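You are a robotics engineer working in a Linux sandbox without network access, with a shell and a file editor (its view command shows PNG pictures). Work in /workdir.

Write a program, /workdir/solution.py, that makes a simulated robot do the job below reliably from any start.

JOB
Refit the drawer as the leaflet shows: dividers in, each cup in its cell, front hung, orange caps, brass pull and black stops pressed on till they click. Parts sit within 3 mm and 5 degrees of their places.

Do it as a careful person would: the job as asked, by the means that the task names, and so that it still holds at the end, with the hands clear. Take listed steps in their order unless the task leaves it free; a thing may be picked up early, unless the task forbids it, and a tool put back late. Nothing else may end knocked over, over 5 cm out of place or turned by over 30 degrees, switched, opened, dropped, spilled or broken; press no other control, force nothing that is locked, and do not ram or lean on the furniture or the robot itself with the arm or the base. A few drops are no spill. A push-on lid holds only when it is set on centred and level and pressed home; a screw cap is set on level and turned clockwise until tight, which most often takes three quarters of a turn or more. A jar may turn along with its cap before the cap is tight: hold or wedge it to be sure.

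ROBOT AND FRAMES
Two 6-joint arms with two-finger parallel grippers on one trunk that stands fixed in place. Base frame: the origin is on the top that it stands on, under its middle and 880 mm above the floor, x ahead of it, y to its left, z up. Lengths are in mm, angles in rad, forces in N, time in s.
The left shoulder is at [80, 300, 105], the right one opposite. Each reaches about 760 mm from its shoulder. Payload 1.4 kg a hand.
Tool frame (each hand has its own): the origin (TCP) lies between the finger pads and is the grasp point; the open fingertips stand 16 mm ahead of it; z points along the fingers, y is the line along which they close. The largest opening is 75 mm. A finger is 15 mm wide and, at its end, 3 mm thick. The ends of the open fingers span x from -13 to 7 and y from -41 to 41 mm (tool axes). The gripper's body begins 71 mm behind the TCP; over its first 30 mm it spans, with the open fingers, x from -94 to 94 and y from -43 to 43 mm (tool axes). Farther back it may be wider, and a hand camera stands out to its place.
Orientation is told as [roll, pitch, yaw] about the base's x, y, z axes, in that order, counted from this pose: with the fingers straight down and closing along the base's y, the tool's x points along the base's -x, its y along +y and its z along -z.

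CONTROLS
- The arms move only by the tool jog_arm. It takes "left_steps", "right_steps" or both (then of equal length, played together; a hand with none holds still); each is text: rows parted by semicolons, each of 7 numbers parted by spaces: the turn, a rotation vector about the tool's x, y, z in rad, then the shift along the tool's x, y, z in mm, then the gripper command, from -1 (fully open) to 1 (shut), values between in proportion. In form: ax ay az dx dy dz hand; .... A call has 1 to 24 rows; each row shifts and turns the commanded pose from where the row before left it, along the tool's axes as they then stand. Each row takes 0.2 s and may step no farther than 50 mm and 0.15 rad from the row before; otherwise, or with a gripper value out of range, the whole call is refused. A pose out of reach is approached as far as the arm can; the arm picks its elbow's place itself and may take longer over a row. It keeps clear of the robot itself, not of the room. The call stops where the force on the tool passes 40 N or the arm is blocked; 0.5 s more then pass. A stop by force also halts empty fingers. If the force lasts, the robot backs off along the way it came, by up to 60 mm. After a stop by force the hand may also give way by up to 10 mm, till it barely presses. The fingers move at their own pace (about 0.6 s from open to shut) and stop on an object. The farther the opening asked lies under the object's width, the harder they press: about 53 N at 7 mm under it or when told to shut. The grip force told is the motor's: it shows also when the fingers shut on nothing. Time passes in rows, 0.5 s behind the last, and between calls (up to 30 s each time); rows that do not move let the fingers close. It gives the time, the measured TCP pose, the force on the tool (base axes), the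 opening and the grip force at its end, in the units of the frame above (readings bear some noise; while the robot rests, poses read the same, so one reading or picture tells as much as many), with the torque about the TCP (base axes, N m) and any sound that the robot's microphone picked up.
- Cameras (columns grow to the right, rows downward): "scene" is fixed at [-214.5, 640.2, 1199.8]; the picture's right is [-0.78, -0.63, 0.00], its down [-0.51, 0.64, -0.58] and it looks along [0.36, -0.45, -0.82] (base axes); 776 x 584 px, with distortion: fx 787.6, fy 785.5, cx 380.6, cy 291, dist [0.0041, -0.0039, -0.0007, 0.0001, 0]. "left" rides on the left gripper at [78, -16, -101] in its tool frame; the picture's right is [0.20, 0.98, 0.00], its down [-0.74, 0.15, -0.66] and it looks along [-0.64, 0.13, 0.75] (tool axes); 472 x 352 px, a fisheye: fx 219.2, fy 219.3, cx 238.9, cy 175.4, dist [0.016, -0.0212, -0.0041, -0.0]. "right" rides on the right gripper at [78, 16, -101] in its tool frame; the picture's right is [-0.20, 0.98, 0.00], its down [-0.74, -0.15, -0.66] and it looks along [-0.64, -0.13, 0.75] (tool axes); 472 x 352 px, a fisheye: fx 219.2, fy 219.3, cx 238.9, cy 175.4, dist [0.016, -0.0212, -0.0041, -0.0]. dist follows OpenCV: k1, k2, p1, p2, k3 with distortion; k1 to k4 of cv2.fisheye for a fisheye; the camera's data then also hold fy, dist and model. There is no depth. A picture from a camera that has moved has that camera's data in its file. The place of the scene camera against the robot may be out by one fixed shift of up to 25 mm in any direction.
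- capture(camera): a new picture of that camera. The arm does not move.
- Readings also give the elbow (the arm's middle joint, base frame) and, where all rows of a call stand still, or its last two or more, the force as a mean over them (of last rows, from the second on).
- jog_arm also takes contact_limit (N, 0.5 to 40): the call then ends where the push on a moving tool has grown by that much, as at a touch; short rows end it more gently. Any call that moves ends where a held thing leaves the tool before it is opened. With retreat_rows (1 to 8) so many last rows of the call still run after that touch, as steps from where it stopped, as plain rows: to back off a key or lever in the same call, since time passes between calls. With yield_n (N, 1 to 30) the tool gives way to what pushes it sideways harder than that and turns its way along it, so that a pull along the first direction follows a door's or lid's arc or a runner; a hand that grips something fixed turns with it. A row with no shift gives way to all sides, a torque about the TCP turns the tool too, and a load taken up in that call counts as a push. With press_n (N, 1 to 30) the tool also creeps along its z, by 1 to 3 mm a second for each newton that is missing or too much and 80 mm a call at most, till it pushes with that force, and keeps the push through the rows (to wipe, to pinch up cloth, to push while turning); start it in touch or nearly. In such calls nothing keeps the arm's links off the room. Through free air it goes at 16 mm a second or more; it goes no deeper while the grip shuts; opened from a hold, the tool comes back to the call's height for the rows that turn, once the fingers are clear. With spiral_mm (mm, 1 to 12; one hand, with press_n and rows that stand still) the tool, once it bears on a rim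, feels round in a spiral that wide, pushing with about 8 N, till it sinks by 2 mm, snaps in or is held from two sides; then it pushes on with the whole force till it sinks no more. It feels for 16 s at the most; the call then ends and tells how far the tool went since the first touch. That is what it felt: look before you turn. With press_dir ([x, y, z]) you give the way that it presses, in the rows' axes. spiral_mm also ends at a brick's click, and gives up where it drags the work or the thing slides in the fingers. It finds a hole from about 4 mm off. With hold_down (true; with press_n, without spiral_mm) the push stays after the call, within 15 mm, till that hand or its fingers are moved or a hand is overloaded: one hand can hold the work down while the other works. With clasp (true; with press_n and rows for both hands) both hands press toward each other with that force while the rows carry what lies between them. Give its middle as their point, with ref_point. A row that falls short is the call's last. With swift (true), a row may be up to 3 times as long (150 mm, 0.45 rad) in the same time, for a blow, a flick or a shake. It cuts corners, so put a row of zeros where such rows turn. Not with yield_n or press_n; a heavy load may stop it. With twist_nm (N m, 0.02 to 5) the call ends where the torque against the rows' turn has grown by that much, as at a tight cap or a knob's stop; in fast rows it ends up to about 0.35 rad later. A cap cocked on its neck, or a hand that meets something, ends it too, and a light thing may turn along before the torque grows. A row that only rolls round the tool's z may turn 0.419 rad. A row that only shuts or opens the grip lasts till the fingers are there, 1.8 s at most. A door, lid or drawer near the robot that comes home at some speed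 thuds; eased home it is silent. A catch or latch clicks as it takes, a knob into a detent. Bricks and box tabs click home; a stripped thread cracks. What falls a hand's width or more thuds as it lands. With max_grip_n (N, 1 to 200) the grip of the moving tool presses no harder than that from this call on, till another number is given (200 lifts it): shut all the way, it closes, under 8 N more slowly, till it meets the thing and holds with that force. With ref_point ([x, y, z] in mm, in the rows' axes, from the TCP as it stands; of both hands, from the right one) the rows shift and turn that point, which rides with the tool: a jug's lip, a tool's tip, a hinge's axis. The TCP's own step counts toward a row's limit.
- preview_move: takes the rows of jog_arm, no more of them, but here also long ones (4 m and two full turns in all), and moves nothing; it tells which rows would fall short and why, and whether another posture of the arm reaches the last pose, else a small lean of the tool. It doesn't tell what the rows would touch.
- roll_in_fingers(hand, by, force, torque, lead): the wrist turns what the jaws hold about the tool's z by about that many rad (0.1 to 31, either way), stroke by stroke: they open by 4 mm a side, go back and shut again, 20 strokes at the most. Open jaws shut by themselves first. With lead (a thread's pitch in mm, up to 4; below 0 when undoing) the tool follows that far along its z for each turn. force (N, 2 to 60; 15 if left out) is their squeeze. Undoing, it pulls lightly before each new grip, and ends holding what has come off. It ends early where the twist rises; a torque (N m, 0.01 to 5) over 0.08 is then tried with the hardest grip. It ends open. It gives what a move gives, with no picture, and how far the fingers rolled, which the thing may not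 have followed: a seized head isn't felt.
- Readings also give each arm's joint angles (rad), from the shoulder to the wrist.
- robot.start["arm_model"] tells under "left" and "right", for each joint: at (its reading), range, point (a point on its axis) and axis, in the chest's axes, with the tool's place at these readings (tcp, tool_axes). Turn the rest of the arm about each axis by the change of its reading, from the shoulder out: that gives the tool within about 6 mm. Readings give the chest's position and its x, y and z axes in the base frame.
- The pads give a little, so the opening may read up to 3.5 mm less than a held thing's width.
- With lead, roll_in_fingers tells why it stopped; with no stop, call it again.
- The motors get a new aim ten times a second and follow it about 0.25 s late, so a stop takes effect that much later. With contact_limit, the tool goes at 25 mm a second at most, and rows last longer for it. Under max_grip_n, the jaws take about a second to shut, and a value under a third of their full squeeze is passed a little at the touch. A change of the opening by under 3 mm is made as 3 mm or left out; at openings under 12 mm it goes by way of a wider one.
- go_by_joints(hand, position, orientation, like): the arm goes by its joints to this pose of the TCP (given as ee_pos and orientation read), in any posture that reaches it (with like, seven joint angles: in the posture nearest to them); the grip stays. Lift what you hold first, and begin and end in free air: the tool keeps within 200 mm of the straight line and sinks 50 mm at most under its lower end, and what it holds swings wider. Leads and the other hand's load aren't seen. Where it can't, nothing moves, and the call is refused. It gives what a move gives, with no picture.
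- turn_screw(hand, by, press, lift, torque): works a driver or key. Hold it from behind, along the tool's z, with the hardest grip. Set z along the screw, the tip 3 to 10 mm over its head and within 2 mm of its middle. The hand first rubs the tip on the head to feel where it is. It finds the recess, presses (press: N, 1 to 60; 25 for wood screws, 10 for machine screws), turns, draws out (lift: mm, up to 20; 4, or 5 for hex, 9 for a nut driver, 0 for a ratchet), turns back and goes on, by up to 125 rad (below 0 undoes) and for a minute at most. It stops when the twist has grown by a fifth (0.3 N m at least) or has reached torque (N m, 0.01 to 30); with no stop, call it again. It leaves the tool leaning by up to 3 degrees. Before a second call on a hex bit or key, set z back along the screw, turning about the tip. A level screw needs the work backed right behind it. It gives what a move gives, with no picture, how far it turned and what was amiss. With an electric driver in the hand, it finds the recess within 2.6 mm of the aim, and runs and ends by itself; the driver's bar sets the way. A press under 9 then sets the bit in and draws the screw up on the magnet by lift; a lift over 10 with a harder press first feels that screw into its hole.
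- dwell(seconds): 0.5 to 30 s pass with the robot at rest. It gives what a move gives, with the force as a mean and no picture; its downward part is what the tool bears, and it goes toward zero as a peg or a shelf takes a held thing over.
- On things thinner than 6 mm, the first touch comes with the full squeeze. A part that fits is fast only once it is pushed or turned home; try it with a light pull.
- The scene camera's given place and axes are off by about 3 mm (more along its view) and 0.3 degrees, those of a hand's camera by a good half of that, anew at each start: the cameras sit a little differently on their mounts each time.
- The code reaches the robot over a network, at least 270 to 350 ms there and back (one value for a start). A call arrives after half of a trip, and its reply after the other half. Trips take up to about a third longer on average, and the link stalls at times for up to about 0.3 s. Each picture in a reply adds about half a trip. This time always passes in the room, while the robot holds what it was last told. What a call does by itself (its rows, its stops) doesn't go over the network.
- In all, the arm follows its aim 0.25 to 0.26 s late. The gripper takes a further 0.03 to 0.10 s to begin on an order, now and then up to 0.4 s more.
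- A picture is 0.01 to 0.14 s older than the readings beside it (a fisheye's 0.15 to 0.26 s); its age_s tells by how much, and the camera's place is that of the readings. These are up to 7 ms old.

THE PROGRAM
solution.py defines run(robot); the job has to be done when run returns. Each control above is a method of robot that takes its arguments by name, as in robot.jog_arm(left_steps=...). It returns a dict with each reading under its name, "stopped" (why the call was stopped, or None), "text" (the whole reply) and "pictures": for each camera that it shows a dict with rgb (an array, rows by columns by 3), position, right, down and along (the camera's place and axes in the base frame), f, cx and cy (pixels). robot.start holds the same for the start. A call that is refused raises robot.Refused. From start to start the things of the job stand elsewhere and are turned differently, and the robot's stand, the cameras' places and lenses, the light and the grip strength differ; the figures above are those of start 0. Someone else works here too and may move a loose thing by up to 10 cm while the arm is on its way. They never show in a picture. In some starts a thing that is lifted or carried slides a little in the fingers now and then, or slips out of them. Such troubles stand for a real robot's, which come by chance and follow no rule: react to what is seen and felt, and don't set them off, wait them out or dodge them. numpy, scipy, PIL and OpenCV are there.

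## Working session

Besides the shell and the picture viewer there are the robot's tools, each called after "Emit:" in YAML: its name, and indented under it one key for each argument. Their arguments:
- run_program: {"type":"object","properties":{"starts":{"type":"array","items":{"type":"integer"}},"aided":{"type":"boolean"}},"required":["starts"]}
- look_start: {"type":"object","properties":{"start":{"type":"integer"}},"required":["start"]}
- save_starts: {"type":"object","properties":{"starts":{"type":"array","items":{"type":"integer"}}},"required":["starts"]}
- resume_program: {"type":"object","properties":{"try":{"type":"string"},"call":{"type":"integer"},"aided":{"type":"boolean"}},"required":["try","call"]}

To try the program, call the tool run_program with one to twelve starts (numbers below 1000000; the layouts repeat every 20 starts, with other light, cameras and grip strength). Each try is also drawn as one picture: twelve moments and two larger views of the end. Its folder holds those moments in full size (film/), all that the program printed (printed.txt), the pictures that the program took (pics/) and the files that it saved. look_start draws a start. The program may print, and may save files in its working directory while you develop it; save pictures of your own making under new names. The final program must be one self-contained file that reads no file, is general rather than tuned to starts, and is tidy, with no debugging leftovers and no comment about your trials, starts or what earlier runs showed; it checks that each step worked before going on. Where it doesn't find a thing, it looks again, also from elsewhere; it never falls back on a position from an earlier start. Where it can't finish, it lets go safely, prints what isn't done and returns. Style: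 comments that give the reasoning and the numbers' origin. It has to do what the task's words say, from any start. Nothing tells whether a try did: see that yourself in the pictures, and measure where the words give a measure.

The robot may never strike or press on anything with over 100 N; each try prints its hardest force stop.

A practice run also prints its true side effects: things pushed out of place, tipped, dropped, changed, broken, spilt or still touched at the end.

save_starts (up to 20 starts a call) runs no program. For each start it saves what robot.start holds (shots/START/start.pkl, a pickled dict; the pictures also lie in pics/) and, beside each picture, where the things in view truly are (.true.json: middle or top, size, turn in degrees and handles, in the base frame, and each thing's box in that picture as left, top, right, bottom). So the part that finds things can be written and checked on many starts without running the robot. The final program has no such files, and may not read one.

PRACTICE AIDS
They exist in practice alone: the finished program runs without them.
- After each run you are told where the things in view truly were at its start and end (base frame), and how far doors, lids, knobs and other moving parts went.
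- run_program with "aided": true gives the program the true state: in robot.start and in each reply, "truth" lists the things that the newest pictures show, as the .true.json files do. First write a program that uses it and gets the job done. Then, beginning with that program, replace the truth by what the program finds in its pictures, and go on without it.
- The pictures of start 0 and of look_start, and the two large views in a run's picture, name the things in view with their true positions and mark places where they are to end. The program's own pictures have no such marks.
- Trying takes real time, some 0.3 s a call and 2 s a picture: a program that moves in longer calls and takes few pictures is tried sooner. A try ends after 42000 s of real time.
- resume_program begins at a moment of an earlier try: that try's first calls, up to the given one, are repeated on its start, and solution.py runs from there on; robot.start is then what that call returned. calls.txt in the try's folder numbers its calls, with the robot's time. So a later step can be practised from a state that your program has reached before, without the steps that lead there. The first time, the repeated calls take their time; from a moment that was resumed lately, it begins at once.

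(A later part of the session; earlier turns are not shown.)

```bash
cd /workdir; ls; wc -l src/*.py; cat src/f_skills.py
```

```text
dev
layouts.txt
mk.py
pics
runs
shots
solution.py
src
src_bak1
src_bak2
src_bak3
start0
v
  179 src/a_geometry.py
  267 src/b_kit.py
  214 src/c_vision.py
  366 src/d_arm.py
  277 src/e_bench.py
  387 src/f_skills.py
  118 src/g_job.py
 1808 total

# ---------------------------------------------------------------- handling

TIPS = 16               # mm that the fingertips stand ahead of the tool's origin
HARDEST_PUSH = 36       # N as read; at 40 the robot stops by itself
RELAY_COST = 4          # what a second grip counts, against the strains of a single one


def held_doubt(arm, slide=2.0, turn=0.03):
    """A held part can slide and turn only in the plane of the pads; it turns about their middle."""
    hand, lever = arm.hand.pose, np.eye(6)
    lever[:3, 3:] = np.cross(np.eye(3), arm.load.pose[:3, 3] - carry(hand, np.array([[0, 0, 6.0]]))).T
    return lever @ spread_of((slide, 0.8, slide), (0.008, turn, 0.006), hand[:3, :3]) @ lever.T


def sideways_doubt(arm):
    """One camera cannot tell how far off a small part is, so that stays as it was when taken."""
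    ray = unit(arm.load.pose[:3, 3] - arm.camera()[:3, 3])
    spread = spread_of([1.5] * 3, [0.003] * 3)
    spread[:3, :3] -= (1.5 ** 2 - 0.1 ** 2) * np.outer(ray, ray)
    return spread


def offset(part, pose):
    """How far the part's marks are from where pose would put them."""
    return carry(part.pose, part.marks) - carry(pose, part.marks)


class Fitter(Bench):

    # -- choosing an arm and a grip

    def strains(self, arm, part, hands, low, high, pressing=False):
        """For each pair of poses of a part and each hand on it (pose, opening): a cost of working
        between the two, which grows near a joint's limit and near things, or is endless."""
        poses, openings = (np.array(column) for column in zip(*hands))
        tools = (np.stack([low, high])[:, :, None] @ poses).reshape(2, -1, 4, 4)
        angles, openings = arm.solve(tools), np.tile(openings, len(low))
        margin, other = arm.margin(angles).min(0), self.other(arm)
        solids = self.obstacles(arm, but=[part, part.holders, other.hand, other.forearm])
        costs = np.full(len(openings), np.inf)
        for opening in set(openings):
            usable = np.flatnonzero((openings == opening) & (margin > LIMIT_MARGIN))
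            clear = room(carry(tools[0, usable], arm.shape(opening).skin), solids).min(-1)
            tight = np.maximum(10 - arm.elbow_room(angles[:, usable]).min(0), 0)
            # Far out, the arm is soft and its errors grow, and it is too weak to press things home.
            far = np.maximum(norm(tools[0, usable, :2, 3] - arm.pedestal.pose[:2, 3], axis=1) - 400, 0)
            # Beyond the drawer's other side it is in the other arm's way.
            across = np.maximum(-tools[0, usable, 1, 3] * arm.sign - 130, 0)
            cost = (0.02 / (margin[usable] - 0.05) + tight / 20 + far / (6 if pressing else 120)
                    + across / 10 + 1.5 / np.maximum(clear, 0.3))
            costs[usable] = np.where(clear > 0.3, cost, np.inf)
        return costs.reshape(len(low), -1)

    def snags(self, arm, part, tool):
        """A further cost of taking a part at a tool pose: the camera must see it from there, and
        close to the arm's own base the robot has the last word."""
        eye = (raised(tool, 20) @ arm.seat())[:3, 3]
        if hidden(carry(part.pose, part.patches) - (0, 0, 7), eye, self.obstacles(arm, but=[part])).mean() > 0.5:
            return 10
        if arm.elbow_room(arm.solve(tool)) > 10:
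            return 0
        # The commands run ahead of the hand, so the pose should be allowed some mm nearer too.
        inward = unit(arm.pedestal.pose[:3, 3] - tool[:3, 3])
        for spare, cost in ((9, 0), (5, 1), (1, 5)):
            if arm.can_follow(arm.solve(np.array([raised(tool, 30), frame(spare * inward) @ tool]))):
                return cost
        return np.inf

    def resting_places(self, part, count):
        """Random free poses for a part: on its side of the board, or on the table ahead of the drawer."""
        around = self.fixed + [one for one in self.parts if one.found and not one.placed and one is not part]
        solids, rests = solids_of(around + [self.front] * self.front.placed), []
        foot = np.array([(i, j, 0) for i in SIDES for j in SIDES]) * (6 + part.size / 11) - (0, 0, 1)
        for _ in range(int(part.size.max() / 12)):      # a long part fits in few places
            places = np.vstack([RNG.uniform((-147, 170, BOARD), (200, 430, BOARD), (2000, 3)),
                                RNG.uniform((-230, -120, 0), (-180, 120, 0), (150, 3))])
            places[:, 1] *= np.sign(part.pose[1, 3])
            poses = frame(places, RNG.uniform(-np.pi, np.pi, (len(places), 1)) * (0, 0, 1))
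            # It needs ground well round its middle, and 13 mm to everything else.
            poses = poses[room(carry(poses, foot), self.board.solids()).max(1) < 0]
            for points in (part.marks, part.skin[::3]):
                poses = poses[room(carry(poses, points) + (0, 0, 13), solids).min(1) > 12.9]
            rests += list(poses)
        return RNG.permutation(np.reshape(rests, (-1, 4, 4)))[:count]

    def choose_move(self, part, goal, direct):
        """The arm, grip and pose for a part's next move, and whether that pose is its goal.

        Where no single grip serves, or direct is false, the part is put down to be taken anew.
        """
        goals = goal @ frame(turn=np.outer(part.turns, (0, 0, 1)))

        def taking(arm, poses):
            hands = [(grip.taking, grip.wide) for grip in part.grips]
            costs = self.strains(arm, part, hands, poses, raised(poses, part.lift))
            return costs + [grip.cost for grip in part.grips]

        def fitting(arm, grips):
            hands = [(grip.pose, grip.narrow) for grip in grips]
            return self.strains(arm, part, hands, goals, goals @ part.entry[0], bool(part.pokes))

        def first_allowed(moves, limit):
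            for cost, arm, grip, pose, final in sorted(moves, key=lambda move: move[0])[:15]:
                stations = [raised(part.pose, part.lift) @ grip.taking] * (not arm.load)
                stations += [(pose @ part.entry[0] if final else raised(pose, part.lift)) @ grip.pose,
                             raised(pose, -8) @ grip.pose]
                if cost < limit and arm.can_follow(arm.solve(np.array(stations))):
                    return arm, grip, pose, final

        takes = [(arm, [Grip(inv(arm.in_hand), arm.grip.width)], 0) for arm in self.arms if arm.load is part]
        for arm in self.arms * (not takes):
            costs = taking(arm, part.pose[None])[0]
            costs += [cost < np.inf and self.snags(arm, part, part.pose @ grip.taking)
                      for cost, grip in zip(costs, part.grips)]
            takes.append((arm, part.grips, costs))
        directs = [(cost, arm, grips[grip], goals[turn], True) for arm, grips, take in takes
                   for (turn, grip), cost in np.ndenumerate(take + fitting(arm, grips))]
        move = first_allowed(directs * direct, RELAY_COST)
        if move:
            return move
        rests = self.resting_places(part, 12000 // len(part.grips))
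        onward = np.min([(taking(arm, rests) + fitting(arm, part.grips).min(0)).min(1) for arm in self.arms], 0)
        # A long part is hard to swing round.
        onward += RELAY_COST + norm(gap(rests, goal)[:, 3:], axis=1) * part.size.max() / 2000
        relays = []
        for arm, grips, take in takes:
            hands = [(grip.pose, grip.wide) for grip in grips]
            costs = take + self.strains(arm, part, hands, rests, raised(rests, part.lift)) + onward[:, None]
            relays += [(cost, arm, grips[grip], rests[rest], False) for (rest, grip), cost in np.ndenumerate(costs)]
        for moves in (relays + directs * direct, relays, directs):
            move = first_allowed(moves, np.inf)
            if move:
                return move
        raise Setback("no grip on the %s can be reached" % part.name)

    # -- taking and letting go

    def pick(self, arm, part, grip):
        """Grip the part and lift it clear of its neighbours."""
        grip.cost += 1      # should this fail, another grip gets its turn
        above = part.size[2] - grip.pose[2, 3] + TIPS + 6   # from here the tips clear its top by 6 mm
        arm.set_opening(grip.wide, max_grip_n=200)
        self.go(arm, arm.solve(raised(part.pose @ grip.taking, above + 14)))
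        part.known = False
        for _ in range(3):
            expected = part.pose
            arm.approach([raised(expected @ grip.taking, above)])
            part.found = self.search(part, [self.look(arm)], resting_doubt(part, 4)) > PART_SEEN
            if not part.found:
                raise Setback("the %s is not where it was" % part.name)
            if np.abs(offset(part, expected)).max() < 6:
                break
        tool, arm.grip, arm.work = part.pose @ grip.taking, grip, part
        arm.approach([raised(tool, above), tool], speed=24)
        arm.relax()
        arm.set_opening(0, max_grip_n=part.squeeze)
        if not arm.holds(part):
            part.found = False
            raise Setback("the fingers missed the %s" % part.name)
        # The pads have centred and squared it; only an offset in their plane is left.
        away = gap(np.eye(4), inv(tool) @ arm.tool()) * (1, 0, 1, 0, 1, 0)
        arm.load, arm.in_hand = part, inv(grip.pose @ frame(away[:3], away[3:]))
        grip.cost -= 1
        arm.lift(part.lift)

    def release(self, arm):
        """Let go without pressing, and lift the fingertips clear of the part."""
        part, arm.load = arm.load, None
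        arm.relax()
        arm.set_opening(arm.grip.narrow, max_grip_n=200)
        arm.lift(part.lift)

    def set_down(self, arm, pose):
        """Stand the held part on a free place."""
        part = arm.load
        self.go(arm, arm.solve(raised(pose, part.lift) @ inv(arm.in_hand)))
        arm.slide(raised(pose, 20) @ inv(arm.in_hand), 60)
        self.track(arm, [self.look(arm)])
        arm.approach([raised(pose, h) @ inv(arm.in_hand) for h in (8, -5)], free=False)
        self.release(arm)
        part.pose = upright(*part.pose[:2, 3], pose[2, 3], np.arctan2(part.pose[1, 0], part.pose[0, 0]))
        part.found = self.search(part, [self.look(arm)], resting_doubt(part, 4), 8) > PART_SEEN

    def put_away(self, arm):
        """Get rid of the held part: on a free place if one can be reached, else on what is below."""
        part, hand = arm.load, [(inv(arm.in_hand), arm.grip.narrow)]
        rests = self.resting_places(part, 500)
        costs = self.strains(arm, part, hand, rests, raised(rests, part.lift))[:, 0]
        if np.isfinite(costs).any():
            return self.set_down(arm, rests[costs.argmin()])
        under = self.obstacles(arm, but=[part])
        drop = next(h for h in range(0, 500, 2) if room(carry(raised(part.pose, -h), part.skin), under).min() < 1)
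        arm.slide(raised(arm.tool(), -drop - 2), SLOW, free=False)
        self.release(arm)
        part.found = False

    # -- fitting

    def track(self, arm, views):
        """Measure how the held part lies in the hand; search farther if it may have slid."""
        part = arm.load
        if not arm.holds(part):
            raise Setback("the %s has left the fingers" % part.name)
        if part.small:
            # Its few edges would fit in many places, so it is not searched for.
            return self.measure(part, views, sideways_doubt(arm))
        fit = self.measure(part, views, held_doubt(arm))
        for slide, turn, tries in ((4, 0.06, 8), (8, 0.25, 30)):
            before = part.pose
            if fit < PART_SURE:
                better = self.search(part, views, held_doubt(arm, slide, turn), tries)
                if better > fit + 0.03:
                    fit = better
                else:
                    self.put(part, before)

    def watch(self, arm):
        self.track(arm, [self.look(one) for one in ([arm] if arm.load.small else self.arms)])

    def align(self, arm, pose):
        """Hold the part at pose, and learn from there how it lies in the hand."""
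        for _ in range(4):
            arm.approach([pose @ inv(arm.in_hand)])
            self.watch(arm)
            if np.abs(offset(arm.load, pose) * (1, 1, 0.5)).max() < 1.6:
                return

    def stir(self, arm, pose):
        """Press lightly and move the held part round pose, first toward its lower side.

        Its friction keeps it some 4 mm behind the command.
        """
        part = arm.load
        shares = np.linspace(0, 1, 25)
        turns = np.arctan2(-part.pose[2, 1], -part.pose[2, 0]) + np.r_[0, shares * 4 * np.pi, 0]
        spiral = np.r_[0.8, 0.5 + shares / 2, 0] * [np.cos(turns), np.sin(turns), 0 * turns]
        poses = pose @ frame(spiral.T * (*part.sway, 0))
        arm.follow(arm.reach(poses @ inv(arm.in_hand)), SLOW, push=2.0, free=False)

    def lower(self, arm, goal):
        """Take the held part in along its entry and on down. Gives False where it is held up."""
        part, entered = arm.load, goal @ arm.load.entry[-1]

        def height():
            return offset(part, goal)[:, 2].max()

        arm.approach(goal @ part.entry[1:] @ inv(arm.in_hand), free=False)
        if height() > part.gate - 4:
            arm.slide(entered @ inv(arm.in_hand), SLOW, push=3.0, free=False)
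        # A part that catches at one end turns in the fingers, which only a picture tells.
        self.watch(arm)
        if part.pokes:
            # A push fit is not stirred, for its stud would lever it round in the fingers.
            if height() < part.gate - 2.5:
                arm.slide(goal @ inv(arm.in_hand), SLOW, push=8.0, free=False)
            return height() < 4 or part.snapped
        if height() > part.gate - 3:
            self.stir(arm, entered)
            self.watch(arm)
            if height() > part.gate - 3:
                return False
        while height() > 2.5:
            before = height()
            arm.slide(raised(goal, max(before - 14, 0)) @ inv(arm.in_hand), SLOW, push=1.5, free=False)
            if height() > max(before - 3, 6):
                self.stir(arm, raised(goal, height() - 3))
            if height() > before - 3:
                break
        return height() < 6     # nothing is left to catch on so low

    def press(self, part):
        """Push a part that sits on its stud home with the shut fingertips, harder until it snaps.

        In the grip it would slide from about 23 N on.
        """
        hands, pose = [(poke.pose, 0) for poke in part.pokes], part.pose
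        pokes = [(cost + poke.cost, arm, poke) for arm in self.arms for poke, cost
                 in zip(part.pokes, self.strains(arm, part, hands, pose[None], raised(pose, 30)[None], True)[0])]
        _, arm, poke = min(pokes, key=lambda one: one[0])
        poke.cost += 0.5        # should this fail, another gets its turn
        tool, arm.work = pose @ poke.pose, part
        arm.set_opening(0)
        self.go(arm, arm.solve(raised(tool, 30)))
        for _ in range(2):
            arm.approach([raised(tool, 10)])
            self.look(arm)
        arm.approach([raised(tool, 10), tool], free=False)
        angles = arm.reach([tool])
        for force in range(6, 62, 4):
            if part.snapped or arm.force[2] > HARDEST_PUSH or arm.tool()[2, 3] < tool[2, 3] - 8:
                break
            arm.follow(angles, 5, push=force, free=False)
        arm.relax()
        arm.lift(30)

    def insert(self, arm, goal):
        """Bring the held part to its goal, while the other hand's camera watches."""
        part, helper = arm.load, self.other(arm)
        self.go(arm, arm.solve(goal @ part.entry[0] @ inv(arm.in_hand)))
        view = self.look(arm)
        self.track(arm, [view])
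        if not part.small:
            helper.set_opening(0)
            works = np.array([goal @ part.entry[1], goal, raised(goal, part.lift)]) @ inv(arm.in_hand)
            self.view_of(helper, part, held_doubt(arm), [view], works)
        # Where the middle fails, four points round it are tried, farther out at each go.
        angles = RNG.uniform(0, np.pi) + np.array([0, 0.5, 1, 1.5]) * np.pi
        ring = np.stack([np.cos(angles), np.sin(angles), 0 * angles], 1) * (1.3 + 0.7 * part.goes)
        for aim in [goal, goal, *frame(ring) @ goal]:
            self.align(arm, aim @ part.entry[1])
            if self.lower(arm, aim):
                return self.release(arm)
            arm.relax()
            arm.lift(max(part.entry[1, 2, 3] - offset(part, goal)[:, 2].mean(), 0) + 3)
        raise Setback("the %s does not go in" % part.name)

    def seated(self, part, goal):
        """Tell by the cameras whether a part that was let go sits in its place."""
        goals = goal @ frame(turn=np.outer(part.turns, (0, 0, 1)))
        goal, doubt = goals[norm(gap(goals, part.pose)[:, 3:], axis=1).argmin()], spread_of([2] * 3, [0.02] * 3)
        arms = sorted(self.arms, key=lambda arm: arm.work is not part)
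        views = [self.look(arm) for arm in arms[:2 - part.small]]
        for arm in (None, *arms):
            if arm:
                views.append(self.view_of(arm, part, doubt, views))
            part.found = self.search(part, views, doubt, 4) > PART_SEEN
            errors = np.abs(offset(part, goal)).max(0)
            # Grooves, cells and studs let it come down so far only in its place.
            if part.snapped or (part.found and errors[2] < 2.5 + 2 * bool(part.pokes) and errors.max() < 4.5):
                part.pose, part.found = goal, True
                return True
        return False

    def recover(self):
        """After a setback: tell what the hands still hold, and bring them up into free air."""
        for arm in self.arms:
            if arm.load and arm.load.snapped:
                self.release(arm)
            if arm.load and not arm.holds(arm.load):
                arm.load.found, arm.load = False, None
            if not arm.load and arm.asked_opening == 0 and arm.opening > 1:
                arm.set_opening(min(arm.opening + 9, 75), max_grip_n=200)
            if arm.hand.pose[2, 3] < 130:
                arm.lift(135 - arm.hand.pose[2, 3])

    def advance(self, part, goal):
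        """Bring a part one station nearer to its goal."""
        held = any(arm.load for arm in self.arms)
        if not held and part.found and norm(part.pose[:3, 3] - goal[:3, 3]) < 10:
            if self.seated(part, goal):
                if part.pokes and not part.snapped:
                    self.make_way()
                    self.press(part)
                part.known = part.placed = part.snapped or not part.pokes
                return
        self.make_way()
        if not part.found:
            self.find(part)
        # A grip that has failed twice is given up.
        part.goes = part.goes + 1 if held else 0
        if part.goes > 2:
            return self.put_away(self.left if self.left.load else self.right)
        arm, grip, pose, final = self.choose_move(part, goal, part.goes < 2)
        if not held:
            self.pick(arm, part, grip)
        (self.insert if final else self.set_down)(arm, pose)

    def install(self, kind, goal):
        part = max((part for part in self.parts if part.name == kind and not part.placed),
                   key=lambda part: part.found)
        upset = False
        for _ in range(14):
            try:
                if upset:
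                    upset = False
                    self.recover()
                self.advance(part, goal)
            except Setback as setback:
                self.note(setback)
                upset = True
            if part.placed:
                return
        raise Setback("the %s is not in its place" % kind)

    def note(self, setback):
        print("Trying again, since %s." % setback)
```

```bash
cd /workdir; cat src/d_arm.py
```

```text
# ---------------------------------------------------------------- arms

JOINTS = [0, 1, 3, 4, 5, 6]     # the readings' third angle is always zero
ROW_TIME = 0.2

# Per joint, from the shoulder out.
STIFFNESS = np.array([85, 85, 85, 10, 10, 10]) * 1e3        # N mm per rad of command error
FRICTION = np.array([6, 17, 15, 12, 11, 10]) * 1e-3         # rad of command error before it moves
PLAY = np.array([2.9, 0.8, 0.5, 1.7, 1.7, 2.3]) * 1e-3      # rad that the link trails the motor
DELAY = np.array([0.08, 0.08, 0.08, 0.2, 0.2, 0.2])         # s that it trails a moving command
RUN_UP = np.array([14, 0, 0, 0, -24, 24]) * 1e-3            # rad, for joints that a descent leaves still

# What the pictures teach about an arm, and how far each figure may be out at first: the base's
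# shift and turn against the kit, the joints' zeros, their sag per 100 mm of the hand's lever,
# the camera's seat, and an error of each joint that holds only near the present posture.
BASE, ZERO, SAG, SEAT, NEAR = (slice(i, i + 6) for i in range(0, 30, 6))
DOUBT = np.array([30, 30, 8, 0.02, 0.02, 0.08] + [0.01, 0.02, 0.02, 0.045, 0.045, 0.045]
                 + [1e-4, 0.004, 0.004, 0.015, 0.015, 0.005] + [1.5, 1.5, 2, 0.003, 0.003, 0.003]
                 + [0.0015, 0.0015, 0.0015, 0.0025, 0.0025, 0.0025])
VIEW_NOISE = spread_of([0.15] * 3, [0.001] * 3)     # what the edge model itself is out by


class Arm:
    """One arm. Its angles are the motors' readings, less the play."""

    def __init__(self, robot, side):
        self.robot, self.side, self.sign = robot, side, 1 if side == "left" else -1
        start, model = robot.start, robot.start["arm_model"][side]
        chest = np.array(start["chest position"])
        self.rest = np.array(model["at"])[JOINTS]
        self.limits = np.array(model["range"])[JOINTS].T
        self.points = np.array(model["point"])[JOINTS] + chest
        self.axes = unit(np.array(model["axis"])[JOINTS])
        self.screws = np.zeros((6, 4, 4))
        self.screws[:, :3, :3] = np.cross(np.eye(3), self.axes[:, None])
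        self.screws[:, :3, 3] = np.cross(self.points, self.axes)
        self.rest_tool = frame(model["tcp"] + chest, turn_of(np.array(model["tool_axes"]).T))
        self.lens = Lens(start["pictures"][side])
        self.mount = inv(self.told_pose(start)) @ camera_pose(start["pictures"][side])
        self.state, self.spread = np.zeros(30), np.diag(DOUBT ** 2)
        self.state[0] = -300        # first guess: the drawer is amid the space that both hands reach
        self.motors, self.play = np.array(start[side + "_joint angles"])[JOINTS], np.zeros(6)
        # Per joint, how far the command must lead: a part for either way, and one that changes
        # sign with the way. Their spread is in units of one move's scatter.
        self.leads = np.stack([np.zeros(6), FRICTION + PLAY], 1)
        self.lead_spread = np.tile(np.diag([2.0, 0.7]), (6, 1, 1))
        self.tie, self.ties, self.settled = self.mount, 0, False
        self.work = self.load = None        # the part that it last touched, and the one that it holds
        self.in_hand = self.grip = self.hand_opening = None
        self.forearm = Thing("forearm")
        self.forearm.block((-40, 300), (-45, 45), (-45, 70), spacing=60)
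        self.pedestal = Thing("pedestal")
        self.pedestal.block((-50, 50), (-50, 50), (0, 150), spacing=60)
        x, y, _ = -self.points[0]           # the robot's mast, between the two pedestals
        self.pedestal.block((x - 60, x + 50), (y - 50, y + 50), (0, 600), spacing=60)
        self.read(start)
        self.command, self.synced, self.asked_opening = self.motors, False, self.opening
        self.seen_at = self.home = self.angles

    # -- kinematics

    def chain(self, angles):
        """The model's tool pose and Jacobian in the robot's frame, and the joints' places."""
        change = (angles - self.rest)[..., None, None]
        steps = (np.eye(4) + np.sin(change) * self.screws
                 + (1 - np.cos(change)) * (self.screws @ self.screws))
        links = [steps[..., 0, :, :]]
        for joint in range(1, 6):
            links.append(links[-1] @ steps[..., joint, :, :])
        tool, links = links[-1] @ self.rest_tool, np.stack(links, -3)
        axes = (links[..., :3, :3] @ self.axes[..., None])[..., 0]
        places = carry(links, self.points[:, None])[..., 0, :]
        slopes = np.concatenate([np.cross(axes, tool[..., None, :3, 3] - places), axes], -1)
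        return tool, np.swapaxes(slopes, -1, -2), places

    def model(self, angles):
        return self.chain(angles)[0]

    def tool(self, angles=None, state=None):
        """Where the tool truly is, in the kit's frame, by what the pictures have taught."""
        angles = self.angles if angles is None else angles
        state = self.state if state is None else state
        levers = (self.chain(angles)[1][..., 2, :] - self.chain(self.rest)[1][2]) / 100
        true = angles + state[..., ZERO] + state[..., SAG] * levers + state[..., NEAR]
        return self.base(state) @ self.model(true)

    @staticmethod
    def base(state):
        return frame(turn=state[..., 3:6]) @ frame(state[..., :3])

    def seat(self, state=None):
        seat = (self.state if state is None else state)[..., SEAT]
        return self.mount @ frame(seat[..., :3], seat[..., 3:])

    def camera(self, state=None):
        return self.tool(state=state) @ self.seat(state)

    def slopes(self, angles):
        """The Jacobian in the kit's axes."""
        return np.kron(np.eye(2), self.base(self.state)[:3, :3]) @ self.chain(angles + self.state[ZERO])[1]

    def solve(self, pose, guess=None):
        """Angles that put the tool at pose; not a number where there are none."""
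        if guess is None:
            # Turn the resting posture toward the pose, and its last joint to the pose's yaw.
            local = inv(self.base(self.state)) @ pose
            offset = carry(local, np.array([[-44.0, 0, -180]]))[..., 0, :] - self.points[0]
            bearing = np.arctan2(offset[..., 1], offset[..., 0])
            yaw = np.arctan2(-local[..., 0, 1], local[..., 1, 1])
            guess = np.broadcast_to(self.rest, bearing.shape + (6,)).copy()
            guess[..., 0] = bearing * self.axes[0, 2]
            guess[..., 5] = (yaw - bearing + np.pi) % (2 * np.pi) - np.pi
        angles = np.broadcast_to(guess, pose.shape[:-2] + (6,)).copy()
        for _ in range(16):
            error = gap(self.tool(angles), pose)[..., None]
            step = np.linalg.solve(self.slopes(angles) + 1e-9 * np.eye(6), error)[..., 0]
            size = np.abs(step).max(-1, keepdims=True)
            angles += step * np.minimum(1, 0.4 / (size + 1e-12))
            if size.max() < 2e-5:
                break
        return np.where(size < 1e-3, angles, np.nan)

    def margin(self, angles):
        """How far the nearest joint is from its limit; -1 where there are no angles."""
        free = np.minimum(angles - self.limits[0], self.limits[1] - angles).min(-1)
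        return np.nan_to_num(free, nan=-1.0)

    def elbow_room(self, angles):
        """Roughly, the mm that hand, camera and load have to spare from the own base and upper arm."""
        tool, _, places = self.chain(angles)
        points, radii = np.array([(0, 0, -100), self.mount[:3, 3]]), [115, 70]
        if self.load:
            ends = carry(self.in_hand, self.load.skin[::10])
            points, radii = np.vstack([points, ends]), radii + [60] * len(ends)
        points, spare = carry(tool, points), []
        for low, high in ((places[..., 0, :] * (1, 1, 0), places[..., 1, :]),
                          (places[..., 1, :], places[..., 2, :])):
            bone, offset = (high - low)[..., None, :], points - low[..., None, :]
            share = ((offset * bone).sum(-1) / (bone ** 2).sum(-1)).clip(0, 1)
            spare.append((norm(offset - share[..., None] * bone, axis=-1) - radii).min(-1))
        return np.minimum(*spare)

    # -- learning from pictures

    def camera_slopes(self):
        return gap(self.camera(), self.camera(self.state + 1e-5 * np.eye(30))).T / 1e-5

    def camera_spread(self):
        """Let the near errors fade with the way gone, and tell how unsure the camera's pose is."""
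        keep = np.ones(30)
        keep[NEAR] = np.exp(-norm(self.angles - self.seen_at) / 0.6 - 0.03)
        self.state, self.seen_at = self.state * keep, self.angles
        self.spread = self.spread * np.outer(keep, keep) + np.diag(DOUBT ** 2 * (1 - keep ** 2))
        slopes = self.camera_slopes()
        return slopes @ self.spread @ slopes.T + VIEW_NOISE

    def learn(self, camera, information):
        """A Kalman step, given the camera's likeliest pose after a picture."""
        before = self.state
        for _ in range(3):
            slopes = self.camera_slopes()
            spread = slopes @ self.spread @ slopes.T + VIEW_NOISE
            gain = self.spread @ slopes.T @ inv(spread)
            self.state = before + gain @ (gap(self.camera(), camera) + slopes @ (self.state - before))
        self.spread = self.spread - gain @ (spread - inv(inv(spread) + information)) @ gain.T
        self.update_bodies()

    # -- readings

    def told_pose(self, reply):
        turn = Rotation.from_euler("xyz", reply[self.side + "_orientation"]).as_rotvec()
        return frame(reply[self.side + "_ee_pos"], turn) @ DOWN

    def read(self, reply):
        self.opening, self.force = reply[self.side + "_opening"], reply[self.side + "_contact_force"]
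        if self.work and any(sound in reply.get("heard", "") for sound in ("snap", "click")):
            self.work.snapped = True
        self.read_pose(self.told_pose(reply), np.array(reply[self.side + "_joint angles"])[JOINTS])

    def read_pose(self, told, motors):
        """Take the motors' angles from the told pose, which is steadier than their own readings."""
        for _ in range(3):
            tool, slopes, _ = self.chain(motors)
            motors = motors + np.linalg.solve(slopes, gap(tool, told))
        self.play = np.clip(self.play + motors - self.motors, -PLAY, PLAY)
        self.motors, self.angles = motors, motors - self.play
        self.update_bodies()

    def update_bodies(self):
        opening = round(self.opening)
        if opening != self.hand_opening:
            self.hand_opening, self.hand = opening, self.shape(opening)
            self.mask = self.lens.mask(make_hand(opening), self.mount)
        self.hand.pose = self.tool()
        elbow, wrist = carry(self.base(self.state), self.chain(self.angles)[2][2:4])
        x, y, z = wrist - elbow
        self.forearm.pose = upright(*elbow, np.arctan2(y, x)) @ frame(turn=(0, -np.arctan2(z, np.hypot(x, y)), 0))
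        self.pedestal.pose = self.base(self.state) @ frame(self.points[0] * (1, 1, 0))
        if self.load:
            self.load.pose = self.hand.pose @ self.in_hand

    def bodies(self):
        return [self.hand, self.forearm, self.pedestal]

    def shape(self, opening):
        """The gripper with its camera, a 20 mm cube on a stick."""
        hand = make_hand(opening)
        x, y, z = self.mount[:3, 3]
        hand.block((x - 13, x + 15), (y - 13, y + 13), (z + 9, z - 19), spacing=30)
        return hand

    def snap(self):
        """A picture. Its camera's place is the newest reading, by way of their mean tie at rest."""
        picture = self.robot.capture(camera=self.side)["pictures"][self.side]
        camera = camera_pose(picture)
        if self.settled:
            self.ties += 1
            step = gap(self.tie, inv(self.model(self.motors)) @ camera) / self.ties
            self.tie = motion(step, self.tie[:3, 3]) @ self.tie
        self.read_pose(camera @ inv(self.tie), self.motors)
        self.settled = False
        return picture["rgb"]

    # -- moving

    def rows(self, commands):
        poses = self.model(np.vstack([self.command, commands]))
        steps = inv(poses[:-1]) @ poses[1:]
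        grip = np.full((len(steps), 1), np.clip(1 - self.asked_opening / 37.5, -1, 1))
        table = np.hstack([turn_of(steps[:, :3, :3]), steps[:, :3, 3], grip])
        return {self.side + "_steps": "; ".join(" ".join("%.5f" % v for v in row) for row in table)}

    def can_follow(self, path, other=None, other_path=()):
        """Ask the robot, which knows best where it would meet itself. The other arm moves after."""
        rows = self.rows(np.vstack([path] + [path[-1]] * len(other_path)))
        if len(other_path):
            rows.update(other.rows(np.vstack([other.command] * len(path) + [other_path])))
        try:
            return "fall short" not in self.robot.preview_move(**rows)["text"]
        except self.robot.Refused:
            return False

    def send(self, commands, **options):
        """Command these motor angles, one set a row."""
        ends = np.vstack([self.command, np.clip(commands, *(self.limits + [[0.002], [-0.002]]))])
        steps = gap(self.model(ends[:-1]), self.model(ends[1:]))
        rows = np.maximum(norm(steps[:, :3], axis=1) / 46, norm(steps[:, 3:], axis=1) / 0.14)
        commands = np.vstack([np.linspace(a, b, int(n) + 2)[1:]         # a row's limits: 50, 0.15
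                              for a, b, n in zip(ends, ends[1:], rows)])
        for first in range(0, len(commands), 24):
            chunk = commands[first:first + 24]
            try:
                reply = self.robot.jog_arm(**self.rows(chunk), **options)
            except self.robot.Refused as refusal:
                raise Setback("a move was refused: %s" % refusal)
            self.command, self.settled = chunk[-1], False
            self.read(reply)
            if reply["stopped"] or "short" in reply["text"]:
                self.command, self.synced = self.motors, False
                raise Setback("the %s arm stopped: %s" % (self.side, reply["stopped"] or "no reach"))

    def sync(self):
        """In free air: set the command outright, since rows only tell changes of it."""
        pose = self.model(self.motors)
        turn = Rotation.from_matrix((pose @ DOWN)[:3, :3]).as_euler("xyz")
        try:
            reply = self.robot.go_by_joints(hand=self.side, position=pose[:3, 3].tolist(),
                                            orientation=turn.tolist(),
                                            like=np.insert(self.motors, 2, 0).tolist())
        except self.robot.Refused:
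            return
        self.command, self.synced = self.motors, True
        self.read(reply)

    def bearing(self, angles, force):
        """The command's lead that makes the soft joints push with force (N, kit's axes)."""
        return (np.swapaxes(self.slopes(angles)[..., :3, :], -1, -2) @ force[..., None])[..., 0] / STIFFNESS

    def follow(self, path, speed, settle=3, push=0.0, free=True):
        """Move along a path of angles, commanding ahead of friction and weight.

        speed (mm/s) and push (N, downward) hold for the whole path or for each of its points.
        The error left by a move through free air teaches how far ahead to command next time.
        """
        path = np.vstack([self.angles, path])
        # The way of the farthest point of the hand or of a divider, about 200 mm out.
        steps = gap(self.model(path[:-1]), self.model(path[1:]))
        ways = np.maximum(norm(steps[:, :3], axis=1), np.abs(np.diff(path, axis=0)).max(1) * 250)
        times = np.r_[0, np.cumsum(ways / speed + 1e-6)]
        # An even pace with soft ends; these last longer for a fast move.
        even = np.ones(int(np.ceil(times[-1] / ROW_TIME)))
        eased = np.r_[0, np.cumsum(np.convolve(even, np.ones(2 + 2 * (np.min(speed) > 50))))]
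        eased *= times[-1] / eased[-1]
        aims = np.stack([np.interp(eased, times, column) for column in path.T], 1)
        pushes = np.interp(eased, times[1:], np.broadcast_to(push, len(ways))) - self.weight()
        pace = np.vstack([aims[2:] - aims[:-2], np.zeros(6)]) / (2 * ROW_TIME)
        senses, sense, anchor, turned = [], np.zeros(6), aims[0].copy(), aims[0].copy()
        for aim in np.vstack([aims[2:], aims[-1]]):
            moving = (np.abs(aim - anchor) > 2e-3) | ((aim - anchor) * sense > 0)
            turned = np.where(moving & (np.sign(aim - anchor) != sense), anchor, turned)
            sense, anchor = np.where(moving, np.sign(aim - anchor), sense), np.where(moving, aim, anchor)
            senses.append(sense)
        commands = (aims[1:] + self.leads[:, 0] + np.array(senses) * self.leads[:, 1] + DELAY * pace
                    + self.bearing(aims[1:], pushes[1:, None] * (0, 0, -1)))
        self.send(np.vstack([commands] + [commands[-1]] * settle))
        # The readings miss a turn back within the call, which takes up the play anew.
        sense = np.where(np.abs(aims[-1] - turned) > 8e-3, sense, 0)
        self.play = np.where(sense != 0, sense * PLAY, self.play)
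        self.read_pose(self.model(self.motors), self.motors)
        self.lead_spread[:, 0, 0] += (norm(path[-1] - path[0]) / 0.8) ** 2 + 0.06
        self.settled = settle >= 3
        if free and self.settled:
            basis = np.stack([np.abs(sense), sense], 1)
            pull = (self.lead_spread @ basis[..., None])[..., 0]
            gain = pull / ((pull * basis).sum(1, keepdims=True) + 1)
            self.leads += gain * np.clip(aims[-1] - self.angles, -0.025, 0.025)[:, None]
            self.lead_spread -= gain[:, :, None] * pull[:, None]

    def holds(self, part):
        """Whether the fingers stand as far apart as with this part between them."""
        return -part.give < self.opening - self.grip.width < 2

    def weight(self):
        return self.load.weight if self.load else 0.0

    def reach(self, poses):
        """The angles, near the present ones, for these tool poses."""
        path = self.solve(np.array(poses), self.angles)
        if self.margin(path).min() < 0:
            raise Setback("the %s arm cannot reach" % self.side)
        return path

    def slide(self, pose, speed, **options):
        """Go straight to a tool pose."""
        self.follow(self.reach(straight(self.tool(), pose)), speed, **options)

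    def approach(self, poses, speed=9, free=True):
        """Come down on the first tool pose, and go on through the others at speed.

        Small corrections are lost in the friction. So each joint takes a run-up, always from
        the same side, and trails its command as it did the time before.
        """
        onward = [pose for a, b in zip(poses, poses[1:]) for pose in straight(a, b)]
        path = self.reach([raised(poses[0], 8), poses[0]] + onward)
        path[0] += RUN_UP
        self.follow(path, np.r_[30, 16, [speed] * len(onward)], free=free)

    def lift(self, height):
        """Go straight up by height, slowly at first; where the arm ends, stop short of it."""
        heights = np.linspace(0, height, int(height / 8) + 2)[1:]
        path = self.solve(np.array([raised(self.tool(), h) for h in heights]), self.angles)
        usable = np.logical_and.accumulate(self.margin(path) > 0)
        if usable.any():
            self.follow(path[usable], np.where(heights < 22, 25, 70)[usable])

    def relax(self):
        """Put each command in the middle of its joint's friction, so that nothing presses."""
        slack = self.angles + self.leads[:, 0] + self.bearing(self.angles, np.array([0, 0, self.weight()]))
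        count = int(np.abs(slack - self.command).max() / 0.04) + 1
        self.send(np.linspace(self.command, slack, count + 1)[1:])

    def set_opening(self, opening, **options):
        self.asked_opening = opening
        self.send(np.array([self.command] * 3), **options)
```

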